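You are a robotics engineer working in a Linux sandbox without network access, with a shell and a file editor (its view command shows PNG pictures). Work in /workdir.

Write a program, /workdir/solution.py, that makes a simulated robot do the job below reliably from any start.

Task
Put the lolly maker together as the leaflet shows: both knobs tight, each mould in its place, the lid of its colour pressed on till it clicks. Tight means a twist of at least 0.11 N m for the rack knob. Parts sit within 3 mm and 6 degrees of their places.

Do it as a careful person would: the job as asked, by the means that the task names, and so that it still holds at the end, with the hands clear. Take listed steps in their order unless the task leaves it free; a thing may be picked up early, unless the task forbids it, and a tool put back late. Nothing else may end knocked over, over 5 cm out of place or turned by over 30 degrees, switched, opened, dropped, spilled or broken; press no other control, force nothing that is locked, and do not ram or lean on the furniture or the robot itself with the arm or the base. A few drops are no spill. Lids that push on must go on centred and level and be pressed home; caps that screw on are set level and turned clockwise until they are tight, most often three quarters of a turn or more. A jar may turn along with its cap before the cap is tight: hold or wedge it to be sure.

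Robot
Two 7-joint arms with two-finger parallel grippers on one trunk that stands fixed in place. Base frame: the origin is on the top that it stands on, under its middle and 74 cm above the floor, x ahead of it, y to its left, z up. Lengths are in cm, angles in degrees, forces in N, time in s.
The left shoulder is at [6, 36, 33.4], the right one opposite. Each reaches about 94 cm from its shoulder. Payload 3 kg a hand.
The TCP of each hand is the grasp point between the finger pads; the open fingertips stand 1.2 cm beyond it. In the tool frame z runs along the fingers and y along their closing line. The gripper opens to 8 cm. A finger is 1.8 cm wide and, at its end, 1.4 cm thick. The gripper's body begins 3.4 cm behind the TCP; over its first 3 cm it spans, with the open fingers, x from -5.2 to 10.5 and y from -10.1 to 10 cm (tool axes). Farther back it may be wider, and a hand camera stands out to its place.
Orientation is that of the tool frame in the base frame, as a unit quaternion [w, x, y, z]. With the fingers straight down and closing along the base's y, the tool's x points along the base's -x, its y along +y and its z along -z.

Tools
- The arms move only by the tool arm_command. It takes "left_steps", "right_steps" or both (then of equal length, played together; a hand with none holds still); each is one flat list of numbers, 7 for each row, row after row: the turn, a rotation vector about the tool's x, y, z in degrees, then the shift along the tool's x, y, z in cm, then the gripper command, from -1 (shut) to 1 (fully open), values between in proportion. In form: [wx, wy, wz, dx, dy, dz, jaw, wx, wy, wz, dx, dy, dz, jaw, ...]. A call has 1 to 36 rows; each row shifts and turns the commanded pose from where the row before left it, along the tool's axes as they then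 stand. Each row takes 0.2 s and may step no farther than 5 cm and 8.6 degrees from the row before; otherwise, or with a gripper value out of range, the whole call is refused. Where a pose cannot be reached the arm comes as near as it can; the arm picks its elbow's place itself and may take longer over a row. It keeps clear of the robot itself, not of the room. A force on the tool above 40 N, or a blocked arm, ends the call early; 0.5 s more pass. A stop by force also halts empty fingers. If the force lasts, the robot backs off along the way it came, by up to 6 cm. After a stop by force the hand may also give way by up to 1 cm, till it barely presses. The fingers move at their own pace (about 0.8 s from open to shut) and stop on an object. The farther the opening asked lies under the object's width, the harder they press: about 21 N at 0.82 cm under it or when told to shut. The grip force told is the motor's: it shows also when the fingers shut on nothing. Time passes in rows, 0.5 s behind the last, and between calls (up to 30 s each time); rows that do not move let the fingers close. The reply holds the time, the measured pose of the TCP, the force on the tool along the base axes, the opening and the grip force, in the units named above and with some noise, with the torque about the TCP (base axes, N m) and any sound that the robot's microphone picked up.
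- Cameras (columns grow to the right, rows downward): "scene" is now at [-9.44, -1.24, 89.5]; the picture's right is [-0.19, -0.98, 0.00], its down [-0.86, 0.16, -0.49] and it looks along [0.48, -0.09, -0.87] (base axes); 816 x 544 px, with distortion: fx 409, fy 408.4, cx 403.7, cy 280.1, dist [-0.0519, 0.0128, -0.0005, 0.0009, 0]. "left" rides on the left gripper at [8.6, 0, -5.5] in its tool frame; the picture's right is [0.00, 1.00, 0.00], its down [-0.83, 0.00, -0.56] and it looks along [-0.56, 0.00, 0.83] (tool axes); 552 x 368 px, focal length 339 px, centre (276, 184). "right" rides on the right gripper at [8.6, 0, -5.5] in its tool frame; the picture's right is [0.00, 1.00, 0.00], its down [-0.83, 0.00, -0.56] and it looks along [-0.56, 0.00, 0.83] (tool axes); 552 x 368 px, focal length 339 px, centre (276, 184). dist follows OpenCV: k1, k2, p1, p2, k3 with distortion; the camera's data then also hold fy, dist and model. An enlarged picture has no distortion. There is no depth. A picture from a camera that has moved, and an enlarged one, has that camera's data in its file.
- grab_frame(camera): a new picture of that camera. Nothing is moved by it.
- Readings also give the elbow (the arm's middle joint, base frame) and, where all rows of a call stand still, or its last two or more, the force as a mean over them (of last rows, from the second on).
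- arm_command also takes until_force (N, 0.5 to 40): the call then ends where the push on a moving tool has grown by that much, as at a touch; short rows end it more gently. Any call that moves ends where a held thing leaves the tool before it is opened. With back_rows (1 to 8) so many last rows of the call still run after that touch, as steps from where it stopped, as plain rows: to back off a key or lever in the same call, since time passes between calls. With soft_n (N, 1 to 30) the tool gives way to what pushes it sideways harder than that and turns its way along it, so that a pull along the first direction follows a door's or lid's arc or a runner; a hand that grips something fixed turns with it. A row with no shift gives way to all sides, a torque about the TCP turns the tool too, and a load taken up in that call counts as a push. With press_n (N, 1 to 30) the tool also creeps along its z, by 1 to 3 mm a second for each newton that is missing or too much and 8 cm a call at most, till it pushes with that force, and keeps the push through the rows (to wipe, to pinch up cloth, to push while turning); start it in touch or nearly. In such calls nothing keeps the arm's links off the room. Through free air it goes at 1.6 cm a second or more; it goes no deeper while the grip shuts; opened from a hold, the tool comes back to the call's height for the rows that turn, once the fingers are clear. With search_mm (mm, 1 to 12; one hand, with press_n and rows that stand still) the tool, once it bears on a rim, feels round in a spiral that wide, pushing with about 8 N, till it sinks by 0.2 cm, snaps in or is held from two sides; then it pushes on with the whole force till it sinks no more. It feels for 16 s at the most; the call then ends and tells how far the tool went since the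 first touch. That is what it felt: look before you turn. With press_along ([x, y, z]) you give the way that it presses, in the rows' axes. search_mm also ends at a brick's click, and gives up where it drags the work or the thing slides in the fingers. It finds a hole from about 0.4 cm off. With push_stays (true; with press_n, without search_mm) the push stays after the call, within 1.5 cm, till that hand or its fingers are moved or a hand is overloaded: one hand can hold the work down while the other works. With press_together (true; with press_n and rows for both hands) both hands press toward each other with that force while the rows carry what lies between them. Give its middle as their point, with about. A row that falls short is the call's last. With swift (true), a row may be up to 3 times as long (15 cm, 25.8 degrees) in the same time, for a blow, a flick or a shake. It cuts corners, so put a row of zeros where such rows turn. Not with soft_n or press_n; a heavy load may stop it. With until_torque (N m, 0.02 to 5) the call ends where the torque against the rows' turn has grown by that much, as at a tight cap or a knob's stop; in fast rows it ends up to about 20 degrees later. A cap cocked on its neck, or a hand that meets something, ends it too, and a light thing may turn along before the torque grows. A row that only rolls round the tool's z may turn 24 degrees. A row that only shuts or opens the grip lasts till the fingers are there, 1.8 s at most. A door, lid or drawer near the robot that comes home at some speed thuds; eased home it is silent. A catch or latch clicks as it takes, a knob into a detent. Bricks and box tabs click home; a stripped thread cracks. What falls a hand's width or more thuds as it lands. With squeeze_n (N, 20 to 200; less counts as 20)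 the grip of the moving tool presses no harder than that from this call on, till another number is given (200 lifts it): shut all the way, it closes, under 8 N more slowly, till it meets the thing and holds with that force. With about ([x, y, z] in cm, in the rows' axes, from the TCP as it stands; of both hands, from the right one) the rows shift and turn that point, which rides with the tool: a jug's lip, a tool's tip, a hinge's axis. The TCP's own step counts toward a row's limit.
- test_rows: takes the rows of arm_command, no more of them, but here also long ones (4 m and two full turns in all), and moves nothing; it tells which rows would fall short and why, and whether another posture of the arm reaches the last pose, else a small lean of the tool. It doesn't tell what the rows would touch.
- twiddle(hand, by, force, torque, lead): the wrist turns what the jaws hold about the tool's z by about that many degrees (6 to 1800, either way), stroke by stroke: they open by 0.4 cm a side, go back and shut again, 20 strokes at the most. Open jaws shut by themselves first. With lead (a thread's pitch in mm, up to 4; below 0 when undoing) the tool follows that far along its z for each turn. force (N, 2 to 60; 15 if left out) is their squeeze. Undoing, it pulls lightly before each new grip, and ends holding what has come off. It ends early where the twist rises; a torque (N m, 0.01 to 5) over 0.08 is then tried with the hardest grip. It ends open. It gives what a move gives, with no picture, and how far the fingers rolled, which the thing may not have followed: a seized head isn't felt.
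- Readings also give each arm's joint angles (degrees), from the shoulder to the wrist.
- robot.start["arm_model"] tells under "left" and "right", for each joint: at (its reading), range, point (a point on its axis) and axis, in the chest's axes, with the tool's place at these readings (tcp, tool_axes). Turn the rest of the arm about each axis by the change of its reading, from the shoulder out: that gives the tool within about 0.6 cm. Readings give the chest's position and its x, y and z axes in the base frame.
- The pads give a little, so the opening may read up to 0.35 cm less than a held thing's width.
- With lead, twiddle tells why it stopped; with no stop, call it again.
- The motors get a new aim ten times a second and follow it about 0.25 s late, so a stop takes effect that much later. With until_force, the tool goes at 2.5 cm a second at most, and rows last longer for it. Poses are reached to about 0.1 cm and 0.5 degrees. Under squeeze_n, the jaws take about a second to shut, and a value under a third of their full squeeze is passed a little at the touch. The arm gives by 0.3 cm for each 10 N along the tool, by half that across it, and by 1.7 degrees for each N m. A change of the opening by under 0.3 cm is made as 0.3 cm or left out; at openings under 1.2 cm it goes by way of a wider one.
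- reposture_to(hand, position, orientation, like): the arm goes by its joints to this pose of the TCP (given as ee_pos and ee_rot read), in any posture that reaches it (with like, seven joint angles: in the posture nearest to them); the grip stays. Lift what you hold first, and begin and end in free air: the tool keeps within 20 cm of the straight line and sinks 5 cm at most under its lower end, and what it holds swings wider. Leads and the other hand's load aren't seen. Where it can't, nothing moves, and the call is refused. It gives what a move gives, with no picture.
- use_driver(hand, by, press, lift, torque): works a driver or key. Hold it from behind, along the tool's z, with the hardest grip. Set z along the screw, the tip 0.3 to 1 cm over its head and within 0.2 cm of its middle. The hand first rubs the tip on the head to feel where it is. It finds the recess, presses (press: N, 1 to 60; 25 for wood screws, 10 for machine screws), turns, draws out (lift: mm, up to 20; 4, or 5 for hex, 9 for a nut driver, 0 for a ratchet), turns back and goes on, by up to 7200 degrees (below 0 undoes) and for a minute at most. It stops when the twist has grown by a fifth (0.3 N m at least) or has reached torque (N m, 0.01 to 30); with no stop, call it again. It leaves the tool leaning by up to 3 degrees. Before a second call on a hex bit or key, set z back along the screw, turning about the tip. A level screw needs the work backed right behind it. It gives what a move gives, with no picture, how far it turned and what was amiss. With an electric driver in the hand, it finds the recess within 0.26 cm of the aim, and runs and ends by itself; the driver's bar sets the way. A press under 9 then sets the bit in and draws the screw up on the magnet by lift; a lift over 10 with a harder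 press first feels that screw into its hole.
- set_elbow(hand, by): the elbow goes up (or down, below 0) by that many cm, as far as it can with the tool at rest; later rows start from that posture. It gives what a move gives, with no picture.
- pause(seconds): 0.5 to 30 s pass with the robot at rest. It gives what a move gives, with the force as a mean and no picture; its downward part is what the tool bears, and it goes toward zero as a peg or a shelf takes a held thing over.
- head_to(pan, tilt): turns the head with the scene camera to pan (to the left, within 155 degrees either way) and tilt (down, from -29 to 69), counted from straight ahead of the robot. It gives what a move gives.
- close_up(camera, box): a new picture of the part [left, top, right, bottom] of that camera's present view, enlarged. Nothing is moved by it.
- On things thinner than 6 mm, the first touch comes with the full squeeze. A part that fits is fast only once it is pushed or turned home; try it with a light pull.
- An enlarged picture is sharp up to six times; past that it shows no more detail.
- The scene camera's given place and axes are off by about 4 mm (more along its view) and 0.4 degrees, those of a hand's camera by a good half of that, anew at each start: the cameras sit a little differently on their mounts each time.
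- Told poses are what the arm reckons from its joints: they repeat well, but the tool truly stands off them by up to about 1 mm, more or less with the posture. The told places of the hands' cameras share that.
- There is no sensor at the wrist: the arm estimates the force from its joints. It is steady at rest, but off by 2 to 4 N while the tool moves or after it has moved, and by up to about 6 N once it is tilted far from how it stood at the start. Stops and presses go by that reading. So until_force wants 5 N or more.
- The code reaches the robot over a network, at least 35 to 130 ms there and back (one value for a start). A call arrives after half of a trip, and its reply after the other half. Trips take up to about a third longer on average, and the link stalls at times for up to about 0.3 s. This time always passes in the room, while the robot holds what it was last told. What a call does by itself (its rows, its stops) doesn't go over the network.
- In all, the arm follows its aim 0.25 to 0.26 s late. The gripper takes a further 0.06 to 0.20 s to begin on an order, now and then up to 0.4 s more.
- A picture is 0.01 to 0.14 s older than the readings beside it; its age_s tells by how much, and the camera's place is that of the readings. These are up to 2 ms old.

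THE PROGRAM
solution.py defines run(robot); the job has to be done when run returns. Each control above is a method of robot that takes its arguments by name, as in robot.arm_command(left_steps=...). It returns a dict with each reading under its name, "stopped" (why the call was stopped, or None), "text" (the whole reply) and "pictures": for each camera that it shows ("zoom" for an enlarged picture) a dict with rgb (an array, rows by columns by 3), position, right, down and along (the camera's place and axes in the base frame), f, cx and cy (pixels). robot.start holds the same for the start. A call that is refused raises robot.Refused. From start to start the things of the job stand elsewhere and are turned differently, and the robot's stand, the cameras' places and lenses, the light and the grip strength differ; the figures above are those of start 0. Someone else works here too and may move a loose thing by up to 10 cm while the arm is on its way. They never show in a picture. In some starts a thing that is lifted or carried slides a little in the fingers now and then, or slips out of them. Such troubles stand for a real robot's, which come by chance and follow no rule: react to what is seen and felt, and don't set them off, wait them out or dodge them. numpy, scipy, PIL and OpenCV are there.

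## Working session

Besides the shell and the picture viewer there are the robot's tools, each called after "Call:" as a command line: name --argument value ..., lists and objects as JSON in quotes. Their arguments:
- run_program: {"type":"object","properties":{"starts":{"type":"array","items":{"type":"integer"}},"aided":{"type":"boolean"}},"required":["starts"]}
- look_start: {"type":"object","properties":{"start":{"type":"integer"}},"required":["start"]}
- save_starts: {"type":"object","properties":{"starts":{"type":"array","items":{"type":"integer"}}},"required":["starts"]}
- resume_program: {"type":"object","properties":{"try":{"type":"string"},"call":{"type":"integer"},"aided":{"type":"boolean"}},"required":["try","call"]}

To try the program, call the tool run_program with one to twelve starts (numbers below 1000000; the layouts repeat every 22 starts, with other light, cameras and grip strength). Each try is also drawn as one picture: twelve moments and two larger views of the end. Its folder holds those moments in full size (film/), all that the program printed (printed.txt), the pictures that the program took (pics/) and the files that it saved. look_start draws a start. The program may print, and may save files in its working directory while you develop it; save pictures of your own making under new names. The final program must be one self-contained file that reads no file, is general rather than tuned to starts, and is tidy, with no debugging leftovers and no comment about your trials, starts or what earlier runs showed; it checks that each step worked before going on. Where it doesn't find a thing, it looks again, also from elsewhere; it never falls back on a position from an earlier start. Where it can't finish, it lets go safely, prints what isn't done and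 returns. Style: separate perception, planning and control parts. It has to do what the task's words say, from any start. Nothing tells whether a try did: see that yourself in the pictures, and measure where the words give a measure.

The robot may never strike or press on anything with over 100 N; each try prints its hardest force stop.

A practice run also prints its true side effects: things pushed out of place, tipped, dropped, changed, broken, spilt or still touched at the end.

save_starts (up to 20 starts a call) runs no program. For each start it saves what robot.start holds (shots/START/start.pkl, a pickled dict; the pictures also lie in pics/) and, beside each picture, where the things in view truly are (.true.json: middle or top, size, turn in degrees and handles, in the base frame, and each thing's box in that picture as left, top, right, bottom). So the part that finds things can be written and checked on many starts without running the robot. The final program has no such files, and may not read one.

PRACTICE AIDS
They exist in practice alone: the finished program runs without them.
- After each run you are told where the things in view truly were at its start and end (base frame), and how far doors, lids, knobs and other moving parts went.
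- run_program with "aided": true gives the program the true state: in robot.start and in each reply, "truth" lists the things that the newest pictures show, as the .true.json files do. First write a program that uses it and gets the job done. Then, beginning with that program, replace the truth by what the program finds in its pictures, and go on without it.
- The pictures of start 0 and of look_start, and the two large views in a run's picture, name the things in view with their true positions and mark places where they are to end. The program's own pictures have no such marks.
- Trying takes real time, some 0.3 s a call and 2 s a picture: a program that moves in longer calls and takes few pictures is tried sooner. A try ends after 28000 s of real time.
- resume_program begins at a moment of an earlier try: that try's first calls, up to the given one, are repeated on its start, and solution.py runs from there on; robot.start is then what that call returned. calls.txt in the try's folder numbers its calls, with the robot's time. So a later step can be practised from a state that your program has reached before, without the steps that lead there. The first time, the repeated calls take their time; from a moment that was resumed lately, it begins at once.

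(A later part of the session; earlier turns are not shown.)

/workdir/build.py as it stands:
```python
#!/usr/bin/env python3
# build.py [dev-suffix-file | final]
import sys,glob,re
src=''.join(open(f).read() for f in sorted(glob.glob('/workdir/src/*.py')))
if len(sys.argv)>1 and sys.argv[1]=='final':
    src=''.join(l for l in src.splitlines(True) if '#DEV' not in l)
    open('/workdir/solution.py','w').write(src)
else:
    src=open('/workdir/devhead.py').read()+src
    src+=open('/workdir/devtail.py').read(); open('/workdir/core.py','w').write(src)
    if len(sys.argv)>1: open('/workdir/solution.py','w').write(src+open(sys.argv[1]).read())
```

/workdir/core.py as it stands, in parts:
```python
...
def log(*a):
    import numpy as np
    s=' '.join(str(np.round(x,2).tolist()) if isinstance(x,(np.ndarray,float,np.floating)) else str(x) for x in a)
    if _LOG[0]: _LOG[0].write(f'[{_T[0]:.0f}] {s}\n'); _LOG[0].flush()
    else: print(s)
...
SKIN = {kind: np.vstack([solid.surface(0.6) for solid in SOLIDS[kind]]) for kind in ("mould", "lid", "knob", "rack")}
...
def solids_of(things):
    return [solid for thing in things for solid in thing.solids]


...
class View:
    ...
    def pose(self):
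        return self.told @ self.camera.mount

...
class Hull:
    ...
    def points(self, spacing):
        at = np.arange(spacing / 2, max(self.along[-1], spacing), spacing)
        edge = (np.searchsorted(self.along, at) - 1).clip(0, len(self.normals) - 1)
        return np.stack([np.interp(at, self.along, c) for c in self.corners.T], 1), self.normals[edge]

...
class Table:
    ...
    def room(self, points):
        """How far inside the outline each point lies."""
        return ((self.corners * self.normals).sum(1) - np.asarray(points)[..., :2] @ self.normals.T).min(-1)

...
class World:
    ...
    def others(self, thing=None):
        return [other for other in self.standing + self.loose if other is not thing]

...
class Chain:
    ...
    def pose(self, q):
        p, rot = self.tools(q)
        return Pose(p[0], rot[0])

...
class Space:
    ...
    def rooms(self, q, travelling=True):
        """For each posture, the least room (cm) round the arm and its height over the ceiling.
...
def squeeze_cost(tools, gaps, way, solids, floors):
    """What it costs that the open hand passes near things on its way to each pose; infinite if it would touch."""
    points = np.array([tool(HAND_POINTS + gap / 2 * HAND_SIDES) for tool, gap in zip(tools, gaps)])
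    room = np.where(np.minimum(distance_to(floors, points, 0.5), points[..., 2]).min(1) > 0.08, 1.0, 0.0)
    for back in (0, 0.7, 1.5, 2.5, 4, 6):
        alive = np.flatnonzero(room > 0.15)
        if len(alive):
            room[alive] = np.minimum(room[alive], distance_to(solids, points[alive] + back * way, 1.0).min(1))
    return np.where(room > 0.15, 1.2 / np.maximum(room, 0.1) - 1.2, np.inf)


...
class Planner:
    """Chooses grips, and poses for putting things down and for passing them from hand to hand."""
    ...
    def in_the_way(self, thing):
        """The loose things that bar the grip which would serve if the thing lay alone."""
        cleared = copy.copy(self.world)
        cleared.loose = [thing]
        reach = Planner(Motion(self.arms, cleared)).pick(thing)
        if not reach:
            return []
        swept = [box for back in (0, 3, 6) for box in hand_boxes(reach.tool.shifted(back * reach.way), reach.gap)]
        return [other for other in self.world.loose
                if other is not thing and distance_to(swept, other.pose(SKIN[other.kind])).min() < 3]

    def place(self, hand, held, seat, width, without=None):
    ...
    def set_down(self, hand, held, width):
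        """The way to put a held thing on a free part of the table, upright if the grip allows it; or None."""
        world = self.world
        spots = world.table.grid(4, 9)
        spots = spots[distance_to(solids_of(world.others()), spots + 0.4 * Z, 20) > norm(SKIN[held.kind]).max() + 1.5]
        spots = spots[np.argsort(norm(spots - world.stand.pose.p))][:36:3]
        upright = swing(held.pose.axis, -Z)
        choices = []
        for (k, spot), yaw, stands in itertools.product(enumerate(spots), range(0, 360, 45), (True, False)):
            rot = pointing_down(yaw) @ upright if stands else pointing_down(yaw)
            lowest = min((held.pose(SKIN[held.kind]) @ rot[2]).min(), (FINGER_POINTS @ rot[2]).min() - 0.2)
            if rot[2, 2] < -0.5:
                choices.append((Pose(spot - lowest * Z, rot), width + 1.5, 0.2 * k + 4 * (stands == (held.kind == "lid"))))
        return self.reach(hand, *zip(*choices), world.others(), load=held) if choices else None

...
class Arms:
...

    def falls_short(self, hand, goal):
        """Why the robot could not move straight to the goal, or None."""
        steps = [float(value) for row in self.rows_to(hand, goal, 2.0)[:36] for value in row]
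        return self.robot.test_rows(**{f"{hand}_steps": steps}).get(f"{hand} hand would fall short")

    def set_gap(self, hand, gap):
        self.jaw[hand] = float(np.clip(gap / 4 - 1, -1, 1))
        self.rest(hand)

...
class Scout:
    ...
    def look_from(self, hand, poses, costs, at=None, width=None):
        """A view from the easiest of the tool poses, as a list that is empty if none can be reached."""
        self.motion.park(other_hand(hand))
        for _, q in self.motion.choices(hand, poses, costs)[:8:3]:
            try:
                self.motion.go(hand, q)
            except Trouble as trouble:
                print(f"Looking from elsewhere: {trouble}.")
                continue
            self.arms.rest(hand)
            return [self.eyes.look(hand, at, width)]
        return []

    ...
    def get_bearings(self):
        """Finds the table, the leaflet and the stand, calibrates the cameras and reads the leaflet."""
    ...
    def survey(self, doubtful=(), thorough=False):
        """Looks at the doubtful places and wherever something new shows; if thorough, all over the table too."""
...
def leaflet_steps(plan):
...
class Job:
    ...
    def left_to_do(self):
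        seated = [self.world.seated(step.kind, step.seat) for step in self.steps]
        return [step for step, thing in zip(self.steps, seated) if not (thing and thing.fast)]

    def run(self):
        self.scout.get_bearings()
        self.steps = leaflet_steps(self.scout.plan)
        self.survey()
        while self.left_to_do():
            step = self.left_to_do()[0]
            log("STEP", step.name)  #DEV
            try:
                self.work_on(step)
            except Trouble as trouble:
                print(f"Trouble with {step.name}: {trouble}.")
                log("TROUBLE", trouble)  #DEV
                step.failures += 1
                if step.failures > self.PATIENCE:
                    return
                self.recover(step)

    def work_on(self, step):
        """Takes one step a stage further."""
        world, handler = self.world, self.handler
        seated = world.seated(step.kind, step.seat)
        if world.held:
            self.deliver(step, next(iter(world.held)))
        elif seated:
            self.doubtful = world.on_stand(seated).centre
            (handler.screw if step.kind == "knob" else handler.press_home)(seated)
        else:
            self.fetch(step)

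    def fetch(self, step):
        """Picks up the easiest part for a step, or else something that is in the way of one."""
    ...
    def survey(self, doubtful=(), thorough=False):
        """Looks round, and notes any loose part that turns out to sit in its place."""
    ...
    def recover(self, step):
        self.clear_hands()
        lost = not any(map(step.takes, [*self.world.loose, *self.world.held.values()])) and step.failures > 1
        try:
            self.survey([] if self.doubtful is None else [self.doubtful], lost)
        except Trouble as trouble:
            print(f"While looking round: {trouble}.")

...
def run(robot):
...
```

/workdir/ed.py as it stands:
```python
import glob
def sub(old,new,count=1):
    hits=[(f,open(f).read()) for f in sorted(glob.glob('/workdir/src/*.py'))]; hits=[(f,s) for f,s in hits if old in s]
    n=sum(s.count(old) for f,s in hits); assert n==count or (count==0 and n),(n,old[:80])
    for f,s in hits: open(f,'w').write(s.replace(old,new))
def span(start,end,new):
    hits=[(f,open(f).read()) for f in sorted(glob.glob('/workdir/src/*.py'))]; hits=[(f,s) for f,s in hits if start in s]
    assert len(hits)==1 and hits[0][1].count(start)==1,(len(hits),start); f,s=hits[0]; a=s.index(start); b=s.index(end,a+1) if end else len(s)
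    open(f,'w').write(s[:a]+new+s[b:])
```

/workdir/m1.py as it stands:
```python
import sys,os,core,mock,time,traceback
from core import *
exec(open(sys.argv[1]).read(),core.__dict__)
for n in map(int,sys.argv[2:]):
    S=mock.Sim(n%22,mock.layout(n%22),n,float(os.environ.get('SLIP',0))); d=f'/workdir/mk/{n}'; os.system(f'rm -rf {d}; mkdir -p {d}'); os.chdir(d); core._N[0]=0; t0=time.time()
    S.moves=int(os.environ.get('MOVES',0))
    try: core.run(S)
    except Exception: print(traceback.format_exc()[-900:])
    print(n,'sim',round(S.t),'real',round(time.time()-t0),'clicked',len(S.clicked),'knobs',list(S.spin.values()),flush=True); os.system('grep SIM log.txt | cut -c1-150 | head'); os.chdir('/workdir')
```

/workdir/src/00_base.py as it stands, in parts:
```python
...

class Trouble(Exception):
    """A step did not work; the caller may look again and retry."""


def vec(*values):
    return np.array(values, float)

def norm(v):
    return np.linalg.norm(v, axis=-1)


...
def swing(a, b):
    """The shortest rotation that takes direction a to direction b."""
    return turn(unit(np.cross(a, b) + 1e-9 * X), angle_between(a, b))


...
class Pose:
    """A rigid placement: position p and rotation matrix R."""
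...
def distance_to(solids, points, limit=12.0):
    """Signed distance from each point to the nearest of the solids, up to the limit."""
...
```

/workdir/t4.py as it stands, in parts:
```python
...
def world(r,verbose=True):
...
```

```bash
cd /workdir && cat > _e.py <<'EOF'
from ed import *
sub('''        return [other for other in self.world.loose
                if other is not thing and distance_to(swept, other.pose(SKIN[other.kind])).min() < 3]
''','''        rooms = {other: distance_to(swept, other.pose(SKIN[other.kind])).min() for other in self.world.loose if other is not thing}
        return [other for other, room in rooms.items() if room < np.clip(min(rooms.values()) + 0.1, 0.2, 5)]
''')
sub('''class Trouble(Exception):
    """A step did not work; the caller may look again and retry."""
''','''class Trouble(Exception):
    """A step did not work; the caller may look again and retry."""


MISHAPS = (Trouble, ValueError, IndexError, cv2.error)    # the latter come of pictures that show too little
''')
span('''    def run(self):
        self.scout.get_bearings()''','''    def work_on(''','''    def run(self):
        self.scout.get_bearings()
        self.steps = leaflet_steps(self.scout.plan)
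        self.survey()
        for _ in range(3):
            if not self.work_through():
                return
            _TAG[0] = "audit"  #DEV
            self.survey([self.world.stand.centre + 5 * Z])
            log("AUDIT", [step.name for step in self.left_to_do()])  #DEV

    def work_through(self):
        """Does the steps that are left, in their order; False if there are none, or if one keeps failing."""
        if not self.left_to_do():
            return False
        while self.left_to_do():
            step = self.left_to_do()[0]
            log("STEP", step.name)  #DEV
            try:
                self.work_on(step)
            except MISHAPS as trouble:
                print(f"Trouble with {step.name}: {trouble}.")
                log("TROUBLE", trouble, "" if isinstance(trouble, Trouble) else __import__("traceback").format_exc())  #DEV
                step.failures += 1
                if step.failures > self.PATIENCE:
                    return False
                self.recover(step)
        return True

''')
sub('''        except Trouble as trouble:
            print(f"While looking round: {trouble}.")''','''        except MISHAPS as trouble:
            print(f"While looking round: {trouble}.")
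            log("TROUBLE looking", trouble, "" if isinstance(trouble, Trouble) else __import__("traceback").format_exc())  #DEV''')
sub('''    except Trouble as trouble:
        print(f"Giving up: {trouble}.")''','''    except MISHAPS as trouble:
        print(f"Giving up: {trouble}.")
        log("GIVING UP", __import__("traceback").format_exc())  #DEV''')
span('    def falls_short(','    def set_gap(','')
EOF
python _e.py && ./build.py d0.py && (python m1.py d0.py 11 > o1.txt 2>&1 & python m1.py d0.py 13 > o2.txt 2>&1; wait; cat o1.txt o2.txt | cut -c1-200)
```

```text
The lolly maker is put together.
11 sim 1232 real 134 clicked 6 knobs [2000, 2000]
Trouble with the green lid at the front left: the left hand is stopped on its way in.
Trouble with the green lid at the front left: the left hand is stopped on its way in.
Trouble with the green lid at the front left: the right hand is stopped on its way in.
The lolly maker is put together.
13 sim 1433 real 175 clicked 6 knobs [2000, 2000]
```

```bash
cd /workdir && grep -n "TROUBLE\|pick \|set down\|SIM\|AUDIT" mk/13/log.txt | cut -c1-170 | tail -28; grep -n -A3 -B6 "TROUBLE" mk/13/log.txt | head -24 | cut -c1-200
```

```text
39:[210] pick rack [21.39, -15.6, 1.79] tilt 0.0 left place 0 2.68 4.2 cost 4.44 [3.71, 29.08, 66.4, 134.95, -42.8, 40.97, -119.9]
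59:[239] pick knob [76.51, 36.7, 1.55] tilt 0.0 left place -8 2.62 4.82 cost 3.04 [-18.92, 45.61, 22.38, 82.41, -11.28, 60.1, -124.87]
95:[454] pick knob [64.8, -5.5, 0.75] tilt 0.0 right place 0 2.62 4.82 cost 3.11 [7.84, 35.46, 21.96, 100.69, -17.2, 47.18, -52.39]
131:[671] pick red mould [27.0, -25.3, 4.1] tilt 0.0 left place 0 3.35 5.35 cost 4.4 [35.68, 38.87, 39.7, 103.39, -31.84, 49.46, -61.96]
149:[703] pick yellow mould [40.6, -15.6, 4.1] tilt 0.0 left place 0 3.35 5.35 cost 3.53 [12.31, 38.6, 47.7, 109.4, -37.67, 49.03, -99.73]
167:[727] pick green mould [52.7, -16.7, 3.3] tilt 0.0 right place 0 3.35 5.35 cost 3.46 [21.98, 11.7, 0.44, 136.51, -0.16, 31.79, -21.62]
185:[758] pick green mould [44.7, -24.1, 1.51] tilt 86.12 right pass 85 2.8 5.0 cost 8.12 [-33.76, -4.57, 54.18, 156.59, 10.22, 27.1, -133.78]
209:[819] pick red mould [37.2, -35.3, 3.3] tilt 0.0 left place 0 3.35 5.35 cost 4.58 [52.39, 59.39, 24.66, 58.83, -23.14, 66.06, -117.25]
227:[848] pick yellow mould [32.5, -17.4, 4.1] tilt 0.0 left place 0 3.35 5.35 cost 3.65 [12.58, 38.56, 54.13, 114.75, -42.2, 48.77, -123.06]
245:[877] pick red lid [66.01, 28.9, 5.54] tilt 0.0 left place 0 1.45 3.65 cost 3.88 [-1.9, 25.06, 8.9, 115.43, -5.86, 39.91, -47.71]
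265:[904] pick yellow lid [78.1, 26.4, 5.52] tilt 3.08 left place 0 1.45 3.65 cost 4.17 [1.43, 43.71, 8.65, 83.66, -10.93, 51.82, -115.48]
285:[934] pick green lid [63.4, 15.31, 5.41] tilt 7.94 left place 0 1.45 3.65 cost 4.03 [-5.8, 26.9, 27.22, 117.34, -30.65, 36.9, -107.62]
305:[960] pick green lid [72.7, 29.9, 3.09] tilt 115.1 left move 0.0 1.0 3.0 cost 24.12 [-9.91, 53.55, 19.79, 62.75, -5.32, 88.62, -43.37]
312:[974] set down left [38.1, 8.25, 4.31]
325:[1016] pick green lid [37.58, 8.02, 2.11] tilt 89.91 left pass 115 0.5 2.9 cost 14.59 [12.47, 3.1, 39.55, 145.87, -41.31, 48.7, -73.8]
330:[1023] TROUBLE the left hand is stopped on its way in 
342:[1039] pick green lid [37.58, 8.03, 2.12] tilt 90.08 left pass -115 0.5 2.9 cost 15.85 [109.54, 4.02, -57.29, 146.6, -35.13, 45.49, 101.68]
347:[1051] TROUBLE the left hand is stopped on its way in 
360:[1077] pick green lid [37.59, 8.02, 2.08] tilt 89.89 right move 0.0 1.0 3.0 cost 19.5 [8.19, 24.53, 45.31, 126.85, -28.22, 38.73, -41.48]
367:[1089] set down right [38.1, 8.25, 4.29]
380:[1125] pick green lid [38.1, 8.86, 2.09] tilt 90.0 right pass 100 0.5 2.9 cost 12.55 [26.74, 31.86, 31.13, 105.12, -10.21, 64.34, -29.2]
385:[1139] TROUBLE the right hand is stopped on its way in 
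396:[1157] pick green lid [38.12, 8.86, 2.11] tilt 89.98 left pass -100 0.5 2.9 cost 13.08 [-64.72, 24.07, 91.08, 151.22, -13.11, 38.75, -49.42]
423:[1220] pick yellow lid [80.0, 18.4, 3.1] tilt 115.07 left pass 115 0.5 2.9 cost 7.71 [15.77, 57.41, -2.87, 58.15, 2.71, 64.43, -26.95]
429:[1237] set down left [38.1, 8.25, 3.44]
441:[1286] pick red lid [74.7, 18.8, 2.49] tilt 68.88 left pass -85 4.2 5.8 cost 13.57 [4.26, 37.18, 10.04, 99.32, 7.47, 31.42, -44.35]
467:[1348] pick yellow lid [36.5, 9.84, 2.4] tilt 115.14 left pass 115 0.5 2.9 cost 8.03 [-6.19, 1.53, 46.63, 151.98, -2.44, 26.85, -2.57]
497:[1433] AUDIT []
324-[1016] STEP the green lid at the front left
325-[1016] pick green lid [37.58, 8.02, 2.11] tilt 89.91 left pass 115 0.5 2.9 cost 14.59 [12.47, 3.1, 39.55, 145.87, -41.31, 48.7, -73.8]
326-[1020]   confirm green lid [37.58, 8.02, 2.11] shift 0.01 sup 1.0 1.0 share 0.89
327-[1020]      joint [37.58, 8.03, 2.1] tilt 89.89 sup 0.99
328-[1023]     arm_command STOP the force on the tool rose 
329-[1023]   advance left short [0.0, 0.0, -1.2] force [0.0, 0.0, 0.0]
330:[1023] TROUBLE the left hand is stopped on its way in 
331-[1039]   stand [-0.02, 0.04, -0.01] -0.02 sup 0.95 0.33
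332-[1039]   large holders [71.1, 22.75, 0.0] 42.0 0.5 -> [71.81, 23.03, -0.0] 41.14 0.98 0.38
333-[1039]   large tray [39.6, 2.25, 0.0] 138.0 0.20999999344348907 -> [39.3, 3.37, -0.0] 139.8 0.02 0.58
--
341-[1039] STEP the green lid at the front left
342-[1039] pick green lid [37.58, 8.03, 2.12] tilt 90.08 left pass -115 0.5 2.9 cost 15.85 [109.54, 4.02, -57.29, 146.6, -35.13, 45.49, 101.68]
343-[1048]   confirm green lid [37.58, 8.03, 2.12] shift 0.02 sup 1.0 0.91 share 0.91
344-[1048]      joint [37.56, 8.01, 2.13] tilt 90.01 sup 0.99
345-[1051]     arm_command STOP the force on the tool rose 
346-[1051]   advance left short [-0.0, 0.0, -1.2] force [0.0, 0.0, 0.0]
347:[1051] TROUBLE the left hand is stopped on its way in 
348-[1077]   stand [0.02, -0.02, -0.01] 0.03 sup 0.97 0.34
349-[1077]   large holders [71.1, 22.75, 0.0] 42.0 0.5 -> [71.82, 23.03, -0.0] 41.07 0.98 0.38
350-[1077]   large tray [26.1, -20.25, 0.0] 48.0 0.3100000023841858 -> [26.1, -20.25, 0.0] 48.0 0.0 0.0
--
379-[1125] STEP the green lid at the front left
380-[1125] pick green lid [38.1, 8.86, 2.09] tilt 90.0 right pass 100 0.5 2.9 cost 12.55 [26.74, 31.86, 31.13, 105.12, -10.21, 64.34, -29.2]
```

```bash
cd /workdir && grep -n "force on the tool rose" -B22 mock.py | cut -c1-260 | head -70; sed -n 312,324p mk/13/log.txt | cut -c1-200
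```

```text
139-                    s.gap[h]=np.ptp(L[:,1]); s.held[h]=(t,tool.inverse()@t.pose); return
140-        s.gap[h]=g
141-    def rows(s,h,steps,swift=False):
142-        R=np.reshape(steps,(-1,7))
143-        if len(R)>36 or (norm(R[:,3:6])>5).any() or ((norm(R[:,:3])>8.6)&((norm(R[:,:2])>1e-6)|(abs(R[:,2])>24)|(norm(R[:,3:6])>0.3))).any() or (abs(R[:,6])>1).any(): raise Refused('bad rows')
144-        return R
145-    def arm_command(s,left_steps=None,right_steps=None,until_force=None,until_torque=None,press_n=None,**o):
146-        for h,steps in (('left',left_steps),('right',right_steps)):
147-            if steps is None: continue
148-            own=s.held.get(h,(None,))[0]
149-            if press_n and press_n>15 and own and own.kind=='lid' and own.pose.p[2]<7.7 and own not in s.clicked: s.clicked.add(own); s.heard='snap'
150-            for r in s.rows(h,steps):
151-                s.t+=.2; n=int(norm(r[3:6])/(.1 if until_force else 1.))+1; p0=s.tool[h]; d0=s.touch(h)[0] if np.any(r[:6]) else 0
152-                for k in range(1,n+1) if np.any(r[:6]) else ():
153-                    g=p0@Pose(r[3:6]*k/n,turn(r[:3],k/n)); q,ok=s.ch[h].solve(g.p[None],g.R[None],s.q[h][None],14,.03)
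154-                    if not ok[0]: s.warn('falls short',h,s.calls); return s.reply('the arm fell short')
155-                    why=s.place(h,q[0],g)
156-                    if why: return s.reply(why)
157-                    d,a,b=s.touch(h); own=s.held.get(h,(None,))[0]
158-                    if until_torque and s.spin.get(own,0)>=2000: return s.reply('the twist at the wrist rose to the torque asked for')
159-                    if until_force and d<-.02 and d<d0-.01:
160-                        if own and own.kind=='lid' and getattr(b,'kind',0)=='mould' and norm(b.pose.local(own.pose.p)[:2])<.3: s.clicked.add(own); s.heard='snap'
161:                        return s.reply('the force on the tool rose')
[974] set down left [38.1, 8.25, 4.31]
[988]   advance left short [0.0, -0.0, -0.0] force [0.0, 0.0, 0.0]
[1016]   stand [-0.01, -0.01, -0.01] -0.02 sup 0.97 0.32
[1016]   large holders [71.1, 22.75, 0.0] 42.0 0.5099999904632568 -> [71.8, 23.02, -0.0] 41.08 0.98 0.38
[1016]   large tray [26.1, -20.25, 0.0] 48.0 0.4099999964237213 -> [25.89, -20.45, 0.0] 47.88 1.0 0.6
[1016]   stock holders [71.44, 22.97, -0.0] tilt 0.0 head 41.16
[1016]   stock tray [71.44, 22.97, -0.0] tilt 0.0 head 41.16
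[1016]   stock tray [25.89, -20.45, 0.0] tilt 0.0 head 47.86
[1016]   stock red lid [74.7, 18.8, 2.49] tilt 68.88 head -50.01
[1016]   stock yellow lid [80.0, 18.4, 3.1] tilt 115.07 head 139.99
[1016]   stock green lid [37.58, 8.02, 2.11] tilt 89.91 head 24.97
[1016] mounted 12 loose 3
[1016] STEP the green lid at the front left
```

```bash
cd /workdir && grep -n "def touch" -A16 mock.py | cut -c1-260; sed -i "161s/return s.reply('the force on the tool rose')/log('   SIMTOUCH',d,a,b); return s.reply('the force on the tool rose')/" mock.py; python m1.py d0.py 13 | cut -c1-150 | head -5; grep -B1 -A2 "SIMTOUCH" mk/13/log.txt | grep -B2 -A1 "advance" | cut -c1-200
```

```text
84:    def touch(s,h):
85-        """deepest overlap of the hand or its load with anything"""
86-        tool=s.tool[h]; own=s.held.get(h,(None,))[0]; out=[(9,None,None)]
87-        H=tool(np.vstack([b.surface(.7) for b in finger_boxes(s.gap[h])+HAND_BODY])); out.append((H[:,2].min(),'hand','table'))
88-        fixed=own is not None and s.is_fixed(own); P=own.pose(s.P[own.kind]) if own and not fixed else None
89-        if P is not None: out.append((P[:,2].min(),own,'table'))
90-        for t in s.things:
91-            if t is own or norm(t.centre-tool.p)>45: continue
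92-            out.append((s.inside(t,H),'hand',t))
93-            if P is not None:
94-                d=s.inside(t,P)
95-                if t.kind=='stand' and own.kind=='knob': d=max(d,0) if s.stud(own) is None else own.pose.p[2]-5.35
96-                out.append((d,own,t))
97-        o=other_hand(h); out.append((distance_to([b.moved(s.tool[o]) for b in finger_boxes(s.gap[o])+HAND_BODY],H).min(),'hand','other hand'))
98-        return min(out,key=lambda e:e[0])
99-    def stud(s,t):
100-        L=s.stand.pose.local(t.centre); return next((k for k in STUDS if norm(L[:2]-k)<.25),None)
Trouble with the green lid at the front left: the left hand is stopped on its way in.
Trouble with the green lid at the front left: the left hand is stopped on its way in.
Trouble with the green lid at the front left: the right hand is stopped on its way in.
The lolly maker is put together.
13 sim 1433 real 183 clicked 6 knobs [2000, 2000]
[1022]    SIMTOUCH -0.08 hand rack
[1023]     arm_command STOP the force on the tool rose 
[1023]   advance left short [0.0, 0.0, -1.2] force [0.0, 0.0, 0.0]
--
--
[1049]    SIMTOUCH -0.03 hand rack
[1051]     arm_command STOP the force on the tool rose 
[1051]   advance left short [-0.0, 0.0, -1.2] force [0.0, 0.0, 0.0]
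--
--
[1137]    SIMTOUCH -0.05 hand rack
[1139]     arm_command STOP the force on the tool rose 
[1139]   advance right short [-0.0, -0.0, -1.17] force [0.0, 0.0, 0.0]
--
--
[1169]    SIMTOUCH -0.05 hand rack
[1171]     arm_command STOP the force on the tool rose 
[1171]   advance left short [-0.0, 0.0, -0.33] force [0.0, 0.0, 0.0]
```

```bash
cd /workdir && cat > _e.py <<'EOF'
from ed import *
span('''    room = np.where(np.minimum(distance_to(floors''','''    return np.where(room > 0.15''','''    room = np.where(points[..., 2].min(1) > 0.08, 1.0, 0.0)
    for back in (0, 0.7, 1.5, 2.5, 4, 6):
        alive = np.flatnonzero(room > 0.15)
        if len(alive):
            passing = points[alive] + back * way
            room[alive] = (np.minimum(room[alive], distance_to(solids, passing, 1.0).min(1))
                           * (distance_to(floors, passing, 0.5).min(1) > 0.08))
''')
span('''        spots = spots[distance_to(solids_of(world.others()), spots + 0.4 * Z, 20)''','''        upright = swing(''','''        low, high = (distance_to(solids_of(world.others()), spots + z * Z, 20) for z in (0.4, 6))
        costs = np.maximum(13 - high, 0) / 2 + norm(spots - world.stand.pose.p) / 12
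        free = [k for k in np.argsort(costs) if low[k] > norm(SKIN[held.kind]).max() + 1.5][:24:2]
''')
sub('for (k, spot), yaw, stands in itertools.product(enumerate(spots), range(0, 360, 45), (True, False)):','for k, yaw, stands in itertools.product(free, range(0, 360, 45), (True, False)):')
sub('choices.append((Pose(spot - lowest * Z, rot), width + 1.5, 0.2 * k + 4 * (stands == (held.kind == "lid"))))','choices.append((Pose(spots[k] - lowest * Z, rot), width + 1.5, costs[k] + 4 * (stands == (held.kind == "lid"))))')
EOF
python _e.py && ./build.py d0.py && (python m1.py d0.py 3 > o1.txt 2>&1 & python m1.py d0.py 13 > o2.txt 2>&1; wait; cat o1.txt o2.txt | cut -c1-200); grep "set down" mk/13/log.txt mk/3/log.txt
```

```text
The lolly maker is put together.
3 sim 1225 real 175 clicked 6 knobs [2000, 2000]
[248]    SIMTOUCH -0.05 rack stand
[276]    SIMTOUCH -0.02 knob stand
[502]    SIMTOUCH -0.03 knob stand
[724]    SIMTOUCH -0.04 red mould stand
[751]    SIMTOUCH -0.03 yellow mould stand
[785]    SIMTOUCH -0.04 green mould stand
[815]    SIMTOUCH -0.02 green mould stand
[845]    SIMTOUCH -0.06 red mould stand
[874]    SIMTOUCH -0.07 yellow mould stand
The lolly maker is put together.
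13 sim 1266 real 192 clicked 6 knobs [2000, 2000]
[233]    SIMTOUCH -0.05 rack stand
[261]    SIMTOUCH -0.07 knob stand
[477]    SIMTOUCH -0.03 knob stand
[695]    SIMTOUCH -0.03 red mould stand
[719]    SIMTOUCH -0.04 yellow mould stand
[751]    SIMTOUCH -0.03 green mould stand
[812]    SIMTOUCH -0.07 green mould stand
[841]    SIMTOUCH -0.03 red mould stand
[870]    SIMTOUCH -0.04 yellow mould stand
mk/13/log.txt:[974] set down left [58.1, 44.25, 4.31]
mk/13/log.txt:[1083] set down left [58.1, 44.25, 3.43]
```

```bash
cd /workdir && sed -i 's/grep SIM log.txt/grep "SIM " log.txt/' m1.py
```

```text
(no output)
```

Call:
run_program --starts '[44,46,47,48,50,51,52,53,55,57,58,65]'

```text
start 44: the simulator could not run this start; take another

start 46: the program ran to its end; ended at 1549 s after 715 calls; force stops 1, the hardest at 54 N; side effects: none; picture: runs/024_start46/film.png
truly, at the start (base frame, cm): lolly stand middle [45.2, 3.9, 3.0], turned 34.0 degrees; mould rack middle [22.3, -17.3, 2.2], turned 45.0 degrees; red lolly mould middle [28.1, -24.9, 4.1], turned 45.0 degrees; yellow lolly mould middle [59.6, -8.8, 3.3], turned -144.0 degrees; green lolly mould middle [43.4, -28.9, 3.3], turned 129.0 degrees; green lolly mould middle [37.5, -15.6, 4.1], turned -124.0 degrees; red lolly mould middle [24.9, -44.5, 3.3], turned 114.0 degrees; yellow lolly mould middle [49.5, -11.2, 3.3], turned -157.0 degrees; rack knob middle [70.3, 14.8, 1.6], turned 39.0 degrees; rack knob middle [86.8, 16.9, 0.8], turned -155.0 degrees; red lolly lid middle [71.4, 22.6, 5.5], turned 45.0 degrees; yellow lolly lid middle [56.8, 32.6, 2.3], turned 136.0 degrees; green lolly lid middle [71.4, 33.2, 5.5], turned 45.0 degrees; green lolly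 lid middle [66.0, 38.2, 2.2], turned -122.0 degrees; red lolly lid middle [66.1, 27.9, 5.5], turned 45.0 degrees; yellow lolly lid middle [76.7, 27.9, 5.5], turned 45.0 degrees
truly, at the end (base frame, cm): lolly stand middle [45.7, 5.1, 3.0], turned 32.0 degrees; mould rack middle [45.7, 5.1, 4.4], turned 32.0 degrees; red lolly mould middle [39.5, 4.6, 4.1], turned 77.0 degrees; yellow lolly mould middle [44.2, 7.5, 4.1], turned -111.0 degrees; green lolly mould middle [49.0, 10.5, 4.1], turned -118.0 degrees; green lolly mould middle [42.5, -0.2, 4.1], turned -132.0 degrees; red lolly mould middle [47.3, 2.6, 4.1], turned -7.0 degrees; yellow lolly mould middle [52.0, 5.7, 4.1], turned -75.0 degrees; rack knob middle [36.5, -0.7, 5.5], turned -158.0 degrees; rack knob middle [54.9, 10.8, 5.5], turned 38.0 degrees; red lolly lid middle [47.3, 2.6, 6.7], turned -11.0 degrees; yellow lolly lid middle [52.0, 5.7, 6.7], turned -26.0 degrees; green lolly lid middle [48.9, 10.5, 6.8], turned 12.0 degrees; green lolly lid middle [42.5, -0.2, 6.7], turned -17.0 degrees; red lolly lid middle [39.5, 4.6, 6.7], turned -78.0 degrees; yellow lolly lid middle [44.2, 7.5, 6.7], turned 4.0 degrees
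The lolly maker is put together.

start 47: the program ran to its end; ended at 1588 s after 834 calls; force stops 2, the hardest at 399 N; side effects: none; picture: runs/024_start47/film.png
truly, at the start (base frame, cm): lolly stand middle [45.2, 4.8, 3.0], turned 57.0 degrees; mould rack middle [21.1, -19.1, 2.2], turned 44.0 degrees; red lolly mould middle [26.8, -26.7, 4.1], turned 44.0 degrees; yellow lolly mould middle [60.6, 2.4, 3.3], turned 13.0 degrees; green lolly mould middle [10.7, -14.1, 3.3], turned 139.0 degrees; green lolly mould middle [22.0, -4.5, 3.3], turned -125.0 degrees; red lolly mould middle [22.3, -36.5, 4.1], turned -171.0 degrees; yellow lolly mould middle [50.6, -15.2, 3.3], turned -46.0 degrees; rack knob middle [87.0, 24.4, 1.6], turned 104.0 degrees; rack knob middle [72.6, 6.1, 1.6], turned -116.0 degrees; red lolly lid middle [71.6, 16.5, 3.1], turned -130.0 degrees; yellow lolly lid middle [66.4, 12.0, 3.1], turned -42.0 degrees; green lolly lid middle [71.8, 32.4, 5.5], turned 42.0 degrees; green lolly lid middle [62.9, 39.3, 2.3], turned 92.0 degrees; red lolly lid middle [66.2, 27.4, 5.5], turned 42.0 degrees; yellow lolly lid middle [81.1, 24.0, 3.1], turned -46.0 degrees
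truly, at the end (base frame, cm): lolly stand middle [42.2, 5.2, 3.0], turned 69.0 degrees; mould rack middle [42.1, 5.2, 4.4], turned 69.0 degrees; red lolly mould middle [37.4, 0.9, 4.1], turned 9.0 degrees; yellow lolly mould middle [39.5, 6.3, 4.1], turned -46.0 degrees; green lolly mould middle [42.8, -1.0, 4.1], turned 127.0 degrees; green lolly mould middle [41.5, 11.4, 4.1], turned 9.0 degrees; red lolly mould middle [44.9, 4.2, 4.1], turned -167.0 degrees; yellow lolly mould middle [46.9, 9.4, 4.1], turned 20.0 degrees; rack knob middle [46.1, 15.2, 5.5], turned -90.0 degrees; rack knob middle [38.3, -4.9, 5.6], turned -152.0 degrees; red lolly lid middle [44.9, 4.2, 6.7], turned -109.0 degrees; yellow lolly lid middle [39.5, 6.3, 6.7], turned 30.0 degrees; green lolly lid middle [41.5, 11.4, 6.7], turned 2.0 degrees; green lolly lid middle [42.8, -1.0, 6.7], turned -19.0 degrees; red lolly lid middle [37.4, 0.9, 6.7], turned -102.0 degrees; yellow lolly lid middle [46.9, 9.4, 6.7], turned 146.0 degrees
Trouble with the right knob: the knob is not down and tight.
Trouble with the right knob: the stand is not where it was.
The lolly maker is put together.

start 48: the program ran to its end; ended at 1625 s after 801 calls; force stops 0; side effects: none; picture: runs/024_start48/film.png
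truly, at the start (base frame, cm): lolly stand middle [43.0, 5.9, 3.0], turned 36.0 degrees; mould rack middle [22.5, -16.4, 2.2], turned 44.0 degrees; red lolly mould middle [28.3, -24.0, 4.1], turned 44.0 degrees; yellow lolly mould middle [56.7, 0.2, 3.3], turned -33.0 degrees; green lolly mould middle [19.3, -42.2, 1.5], turned 78.0 degrees; green lolly mould middle [35.5, -26.1, 4.1], turned 44.0 degrees; red lolly mould middle [54.6, -17.1, 3.3], turned 46.0 degrees; yellow lolly mould middle [40.4, -20.3, 4.1], turned -9.0 degrees; rack knob middle [76.8, 8.6, 1.2], turned 148.0 degrees; rack knob middle [86.4, 32.6, 0.8], turned -24.0 degrees; red lolly lid middle [71.2, 14.7, 3.1], turned -152.0 degrees; yellow lolly lid middle [80.7, 23.8, 3.0], turned 146.0 degrees; green lolly lid middle [71.4, 33.2, 5.5], turned 45.0 degrees; green lolly lid middle [70.0, 42.4, 2.3], turned -36.0 degrees; red lolly lid middle [66.1, 27.9, 5.5], turned 45.0 degrees; yellow lolly lid middle [76.7, 27.9, 5.5], turned 45.0 degrees
truly, at the end (base frame, cm): lolly stand middle [42.5, 6.0, 3.0], turned 35.0 degrees; mould rack middle [42.5, 5.9, 4.4], turned 35.0 degrees; red lolly mould middle [44.3, 3.6, 4.1], turned 134.0 degrees; yellow lolly mould middle [40.9, 8.3, 4.1], turned -13.0 degrees; green lolly mould middle [39.6, 0.3, 4.1], turned -74.0 degrees; green lolly mould middle [45.5, 11.5, 4.1], turned 109.0 degrees; red lolly mould middle [36.3, 5.1, 4.1], turned 102.0 degrees; yellow lolly mould middle [48.9, 6.8, 4.1], turned -101.0 degrees; rack knob middle [51.4, 12.2, 5.5], turned 6.0 degrees; rack knob middle [33.7, -0.2, 5.6], turned -86.0 degrees; red lolly lid middle [44.3, 3.6, 6.7], turned 6.0 degrees; yellow lolly lid middle [48.9, 6.8, 6.7], turned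 36.0 degrees; green lolly lid middle [45.5, 11.5, 6.7], turned 2.0 degrees; green lolly lid middle [39.6, 0.3, 6.7], turned -90.0 degrees; red lolly lid middle [36.3, 5.1, 6.7], turned -86.0 degrees; yellow lolly lid middle [40.9, 8.3, 6.7], turned -15.0 degrees
The lolly maker is put together.

start 50: the simulator could not run this start; take another

start 51: the program ran to its end; ended at 1545 s after 771 calls; force stops 0; side effects: none; picture: runs/024_start51/film.png
truly, at the start (base frame, cm): lolly stand middle [40.9, 3.8, 3.0], turned 45.0 degrees; mould rack middle [22.3, -17.3, 2.2], turned 45.0 degrees; red lolly mould middle [28.1, -24.9, 4.1], turned 45.0 degrees; yellow lolly mould middle [55.2, -4.0, 3.3], turned 87.0 degrees; green lolly mould middle [50.7, -15.0, 3.3], turned -180.0 degrees; red lolly mould middle [29.5, -39.6, 3.3], turned 79.0 degrees; yellow lolly mould middle [44.6, -30.0, 1.5], turned -122.0 degrees; rack knob middle [62.7, -7.2, 0.8], turned 6.0 degrees; rack knob middle [85.8, 17.1, 1.0], turned 150.0 degrees; red lolly lid middle [74.6, 19.6, 3.1], turned -150.0 degrees; yellow lolly lid middle [68.4, 13.0, 3.1], turned 166.0 degrees; green lolly lid middle [71.4, 33.2, 5.5], turned 45.0 degrees; green lolly lid middle [66.5, 48.2, 1.7], turned -61.0 degrees; red lolly lid middle [66.1, 27.9, 5.5], turned 45.0 degrees; yellow lolly lid middle [76.7, 27.9, 5.5], turned 45.0 degrees; lolly maker leaflet middle [25.9, 19.9, 13.3], turned 49.0 degrees
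truly, at the end (base frame, cm): lolly stand middle [40.5, 4.1, 3.0], turned 45.0 degrees; mould rack middle [40.5, 4.1, 4.4], turned 45.0 degrees; red lolly mould middle [34.6, 2.2, 4.1], turned -43.0 degrees; yellow lolly mould middle [38.4, 6.1, 4.1], turned 155.0 degrees; green lolly mould middle [38.6, -1.9, 4.1], turned -177.0 degrees; green lolly mould middle [42.5, 10.1, 4.1], turned -172.0 degrees; red lolly mould middle [42.6, 2.1, 4.1], turned 115.0 degrees; yellow lolly mould middle [46.5, 6.0, 4.1], turned -16.0 degrees; rack knob middle [32.8, -3.5, 5.5], turned 168.0 degrees; rack knob middle [48.1, 11.7, 5.5], turned -14.0 degrees; red lolly lid middle [42.6, 2.1, 6.7], turned 17.0 degrees; yellow lolly lid middle [46.5, 6.0, 6.7], turned -15.0 degrees; green lolly lid middle [42.5, 10.1, 6.7], turned 9.0 degrees; green lolly lid middle [38.6, -1.9, 6.7], turned 33.0 degrees; red lolly lid middle [34.6, 2.2, 6.7], turned -104.0 degrees; yellow lolly lid middle [38.4, 6.1, 6.7], turned 43.0 degrees
Trouble with the yellow mould at the back middle: the left hand has missed the yellow mould.
The lolly maker is put together.

start 52: the simulator could not run this start; take another

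start 53: the simulator could not run this start; take another

start 55: the program ran to its end; ended at 838 s after 586 calls; force stops 0; side effects: none; picture: runs/024_start55/film.png
truly, at the start (base frame, cm): lolly stand middle [43.8, 8.2, 3.0], turned 23.0 degrees; mould rack middle [22.3, -17.3, 2.2], turned 45.0 degrees; red lolly mould middle [29.0, -27.9, 4.1], turned -64.0 degrees; yellow lolly mould middle [24.5, -0.8, 3.3], turned 132.0 degrees; green lolly mould middle [18.5, -38.7, 1.5], turned 146.0 degrees; green lolly mould middle [44.3, -15.1, 3.3], turned -140.0 degrees; red lolly mould middle [28.4, -35.8, 4.1], turned -61.0 degrees; yellow lolly mould middle [55.1, -6.4, 3.3], turned -157.0 degrees; rack knob middle [81.3, 10.7, 0.8], turned -131.0 degrees; rack knob middle [69.0, -0.7, 0.8], turned 23.0 degrees; red lolly lid middle [71.4, 22.6, 5.5], turned 45.0 degrees; yellow lolly lid middle [70.3, 13.6, 3.1], turned 114.0 degrees; green lolly lid middle [71.4, 33.2, 5.5], turned 45.0 degrees; green lolly lid middle [78.8, 21.8, 3.1], turned 126.0 degrees; red lolly lid middle [66.1, 27.9, 5.5], turned 45.0 degrees; yellow lolly lid middle [76.7, 27.9, 5.5], turned 45.0 degrees
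truly, at the end (base frame, cm): lolly stand middle [43.9, 8.1, 3.0], turned 22.0 degrees; mould rack middle [43.9, 8.0, 4.4], turned 22.0 degrees; red lolly mould middle [29.0, -27.9, 4.1], turned -64.0 degrees; yellow lolly mould middle [24.5, -0.8, 3.3], turned 132.0 degrees; green lolly mould middle [18.5, -38.7, 1.5], turned 146.0 degrees; green lolly mould middle [44.3, -15.1, 3.3], turned -140.0 degrees; red lolly mould middle [28.4, -35.8, 4.1], turned -61.0 degrees; yellow lolly mould middle [55.1, -6.4, 3.3], turned -157.0 degrees; rack knob middle [81.3, 10.7, 0.8], turned -131.0 degrees; rack knob middle [33.9, 4.0, 6.1], turned -152.0 degrees; red lolly lid middle [71.4, 22.6, 5.5], turned 45.0 degrees; yellow lolly lid middle [70.3, 13.6, 3.1], turned 114.0 degrees; green lolly lid middle [71.4, 33.2, 5.5], turned 45.0 degrees; green lolly lid middle [78.8, 21.8, 3.1], turned 126.0 degrees; red lolly lid middle [66.1, 27.9, 5.5], turned 45.0 degrees; yellow lolly lid middle [76.7, 27.9, 5.5], turned 45.0 degrees
Trouble with the left knob: the right arm does not arrive.
Trouble with the left knob: the right arm does not arrive.
Trouble with the left knob: the right arm does not arrive.
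Trouble with the left knob: the right arm does not arrive.
Trouble with the left knob: the right arm does not arrive.
Trouble with the left knob: the right arm does not arrive.
Trouble with the left knob: the right arm does not arrive.
Trouble with the left knob: the right arm does not arrive.
Trouble with the left knob: the right arm does not arrive.
Not done: the left knob, the right knob, the red mould at the back left, the yellow mould at the back middle, the green mould at the back right, the green mould at the front left, the red mould at the front middle, the yellow mould at the front right, the red lid at the back left, the yellow lid at the back middle, the green lid at the back right, the green lid at the front left, the red lid at the front middle, the yellow lid at the front right.

start 57: the simulator could not run this start; take another

start 58: the program ran to its end; ended at 735 s after 513 calls; force stops 0; side effects: none; picture: runs/024_start58/film.png
truly, at the start (base frame, cm): lolly stand middle [46.5, 5.7, 3.0], turned 33.0 degrees; mould rack middle [22.4, -15.5, 2.2], turned 45.0 degrees; red lolly mould middle [26.6, -28.2, 4.1], turned -48.0 degrees; yellow lolly mould middle [49.7, -10.4, 3.3], turned -156.0 degrees; green lolly mould middle [19.5, -38.8, 1.5], turned 133.0 degrees; green lolly mould middle [42.0, -29.8, 1.5], turned 41.0 degrees; red lolly mould middle [38.6, -32.7, 1.5], turned 71.0 degrees; yellow lolly mould middle [41.7, -17.4, 4.1], turned -104.0 degrees; rack knob middle [66.0, 12.7, 1.6], turned 77.0 degrees; rack knob middle [80.6, 24.2, 1.6], turned 85.0 degrees; red lolly lid middle [74.0, 21.9, 5.4], turned 51.0 degrees; yellow lolly lid middle [78.9, 41.3, 1.8], turned -14.0 degrees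; green lolly lid middle [71.4, 33.2, 5.5], turned 45.0 degrees; green lolly lid middle [63.2, 49.9, 2.3], turned 38.0 degrees; red lolly lid middle [66.1, 27.9, 5.5], turned 45.0 degrees; yellow lolly lid middle [76.7, 27.9, 5.5], turned 45.0 degrees
truly, at the end (base frame, cm): lolly stand middle [46.5, 5.9, 3.0], turned 33.0 degrees; mould rack middle [46.6, 6.0, 4.4], turned 33.0 degrees; red lolly mould middle [26.6, -28.2, 4.1], turned -48.0 degrees; yellow lolly mould middle [49.7, -10.4, 3.3], turned -156.0 degrees; green lolly mould middle [19.5, -38.8, 1.5], turned 133.0 degrees; green lolly mould middle [42.0, -29.8, 1.5], turned 41.0 degrees; red lolly mould middle [38.6, -32.7, 1.5], turned 71.0 degrees; yellow lolly mould middle [41.7, -17.4, 4.1], turned -104.0 degrees; rack knob middle [66.0, 12.7, 1.6], turned 77.0 degrees; rack knob middle [37.5, 0.0, 6.1], turned 39.0 degrees; red lolly lid middle [74.0, 21.9, 5.4], turned 51.0 degrees; yellow lolly lid middle [78.9, 41.3, 1.8], turned -14.0 degrees; green lolly lid middle [71.4, 33.2, 5.5], turned 45.0 degrees; green lolly lid middle [63.2, 49.9, 2.3], turned 38.0 degrees; red lolly lid middle [66.1, 27.9, 5.5], turned 45.0 degrees; yellow lolly lid middle [76.7, 27.9, 5.5], turned 45.0 degrees
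Trouble with the left knob: the right arm does not arrive.
Trouble with the left knob: the right arm does not arrive.
Trouble with the left knob: the right arm does not arrive.
Trouble with the left knob: the right arm does not arrive.
Trouble with the left knob: the right arm does not arrive.
Trouble with the left knob: the right arm does not arrive.
Trouble with the left knob: the right arm does not arrive.
Trouble with the left knob: the right arm does not arrive.
Trouble with the left knob: the right arm does not arrive.
Not done: the left knob, the right knob, the red mould at the back left, the yellow mould at the back middle, the green mould at the back right, the green mould at the front left, the red mould at the front middle, the yellow mould at the front right, the red lid at the back left, the yellow lid at the back middle, the green lid at the back right, the green lid at the front left, the red lid at the front middle, the yellow lid at the front right.

start 65: the program ran to its end; ended at 1666 s after 875 calls; force stops 0; side effects: none; picture: runs/024_start65/film.png
truly, at the start (base frame, cm): lolly stand middle [43.6, 6.5, 3.0], turned 35.0 degrees; mould rack middle [20.6, -17.0, 2.2], turned 46.0 degrees; red lolly mould middle [26.6, -24.4, 4.1], turned 46.0 degrees; yellow lolly mould middle [51.3, -17.2, 3.3], turned 155.0 degrees; green lolly mould middle [19.8, -32.6, 4.1], turned -4.0 degrees; green lolly mould middle [55.5, -7.0, 3.3], turned 26.0 degrees; red lolly mould middle [26.8, -36.5, 4.1], turned 128.0 degrees; yellow lolly mould middle [32.9, -18.4, 4.1], turned 145.0 degrees; rack knob middle [80.1, 14.5, 1.6], turned 54.0 degrees; rack knob middle [72.0, 40.9, 1.6], turned -30.0 degrees; red lolly lid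 middle [72.5, 18.5, 3.1], turned 45.0 degrees; yellow lolly lid middle [59.6, 33.3, 1.8], turned 85.0 degrees; green lolly lid middle [71.4, 33.2, 5.5], turned 45.0 degrees; green lolly lid middle [61.9, 36.9, 2.3], turned -142.0 degrees; red lolly lid middle [66.1, 27.9, 5.5], turned 45.0 degrees; yellow lolly lid middle [76.7, 27.9, 5.5], turned 45.0 degrees
truly, at the end (base frame, cm): lolly stand middle [43.7, 6.7, 3.0], turned 35.0 degrees; mould rack middle [43.7, 6.7, 4.4], turned 34.0 degrees; red lolly mould middle [37.4, 5.9, 4.1], turned 61.0 degrees; yellow lolly mould middle [42.1, 9.1, 4.1], turned -171.0 degrees; green lolly mould middle [40.8, 1.2, 4.1], turned -40.0 degrees; green lolly mould middle [46.8, 12.3, 4.1], turned 135.0 degrees; red lolly mould middle [45.4, 4.3, 4.1], turned 82.0 degrees; yellow lolly mould middle [50.0, 7.4, 4.1], turned 123.0 degrees; rack knob middle [52.6, 12.8, 5.5], turned 6.0 degrees; rack knob middle [34.8, 0.6, 5.5], turned 150.0 degrees; red lolly lid middle [45.4, 4.3, 6.7], turned 63.0 degrees; yellow lolly lid middle [50.0, 7.4, 6.7], turned -155.0 degrees; green lolly lid middle [46.8, 12.3, 6.7], turned 15.0 degrees; green lolly lid middle [40.8, 1.2, 6.7], turned 6.0 degrees; red lolly lid middle [37.4, 5.9, 6.7], turned -83.0 degrees; yellow lolly lid middle [42.1, 9.1, 6.7], turned 0.0 degrees
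Trouble with the red mould at the front middle: the left arm does not arrive.
Looking from elsewhere: the left arm does not arrive.
Looking from elsewhere: the left arm does not arrive.
Looking from elsewhere: the left arm does not arrive.
Looking from elsewhere: the left arm does not arrive.
Trouble with the red mould at the front middle: the left arm does not arrive.
Looking from elsewhere: the left arm does not arrive.
Looking from elsewhere: the left arm does not arrive.
The lolly maker is put together.
```

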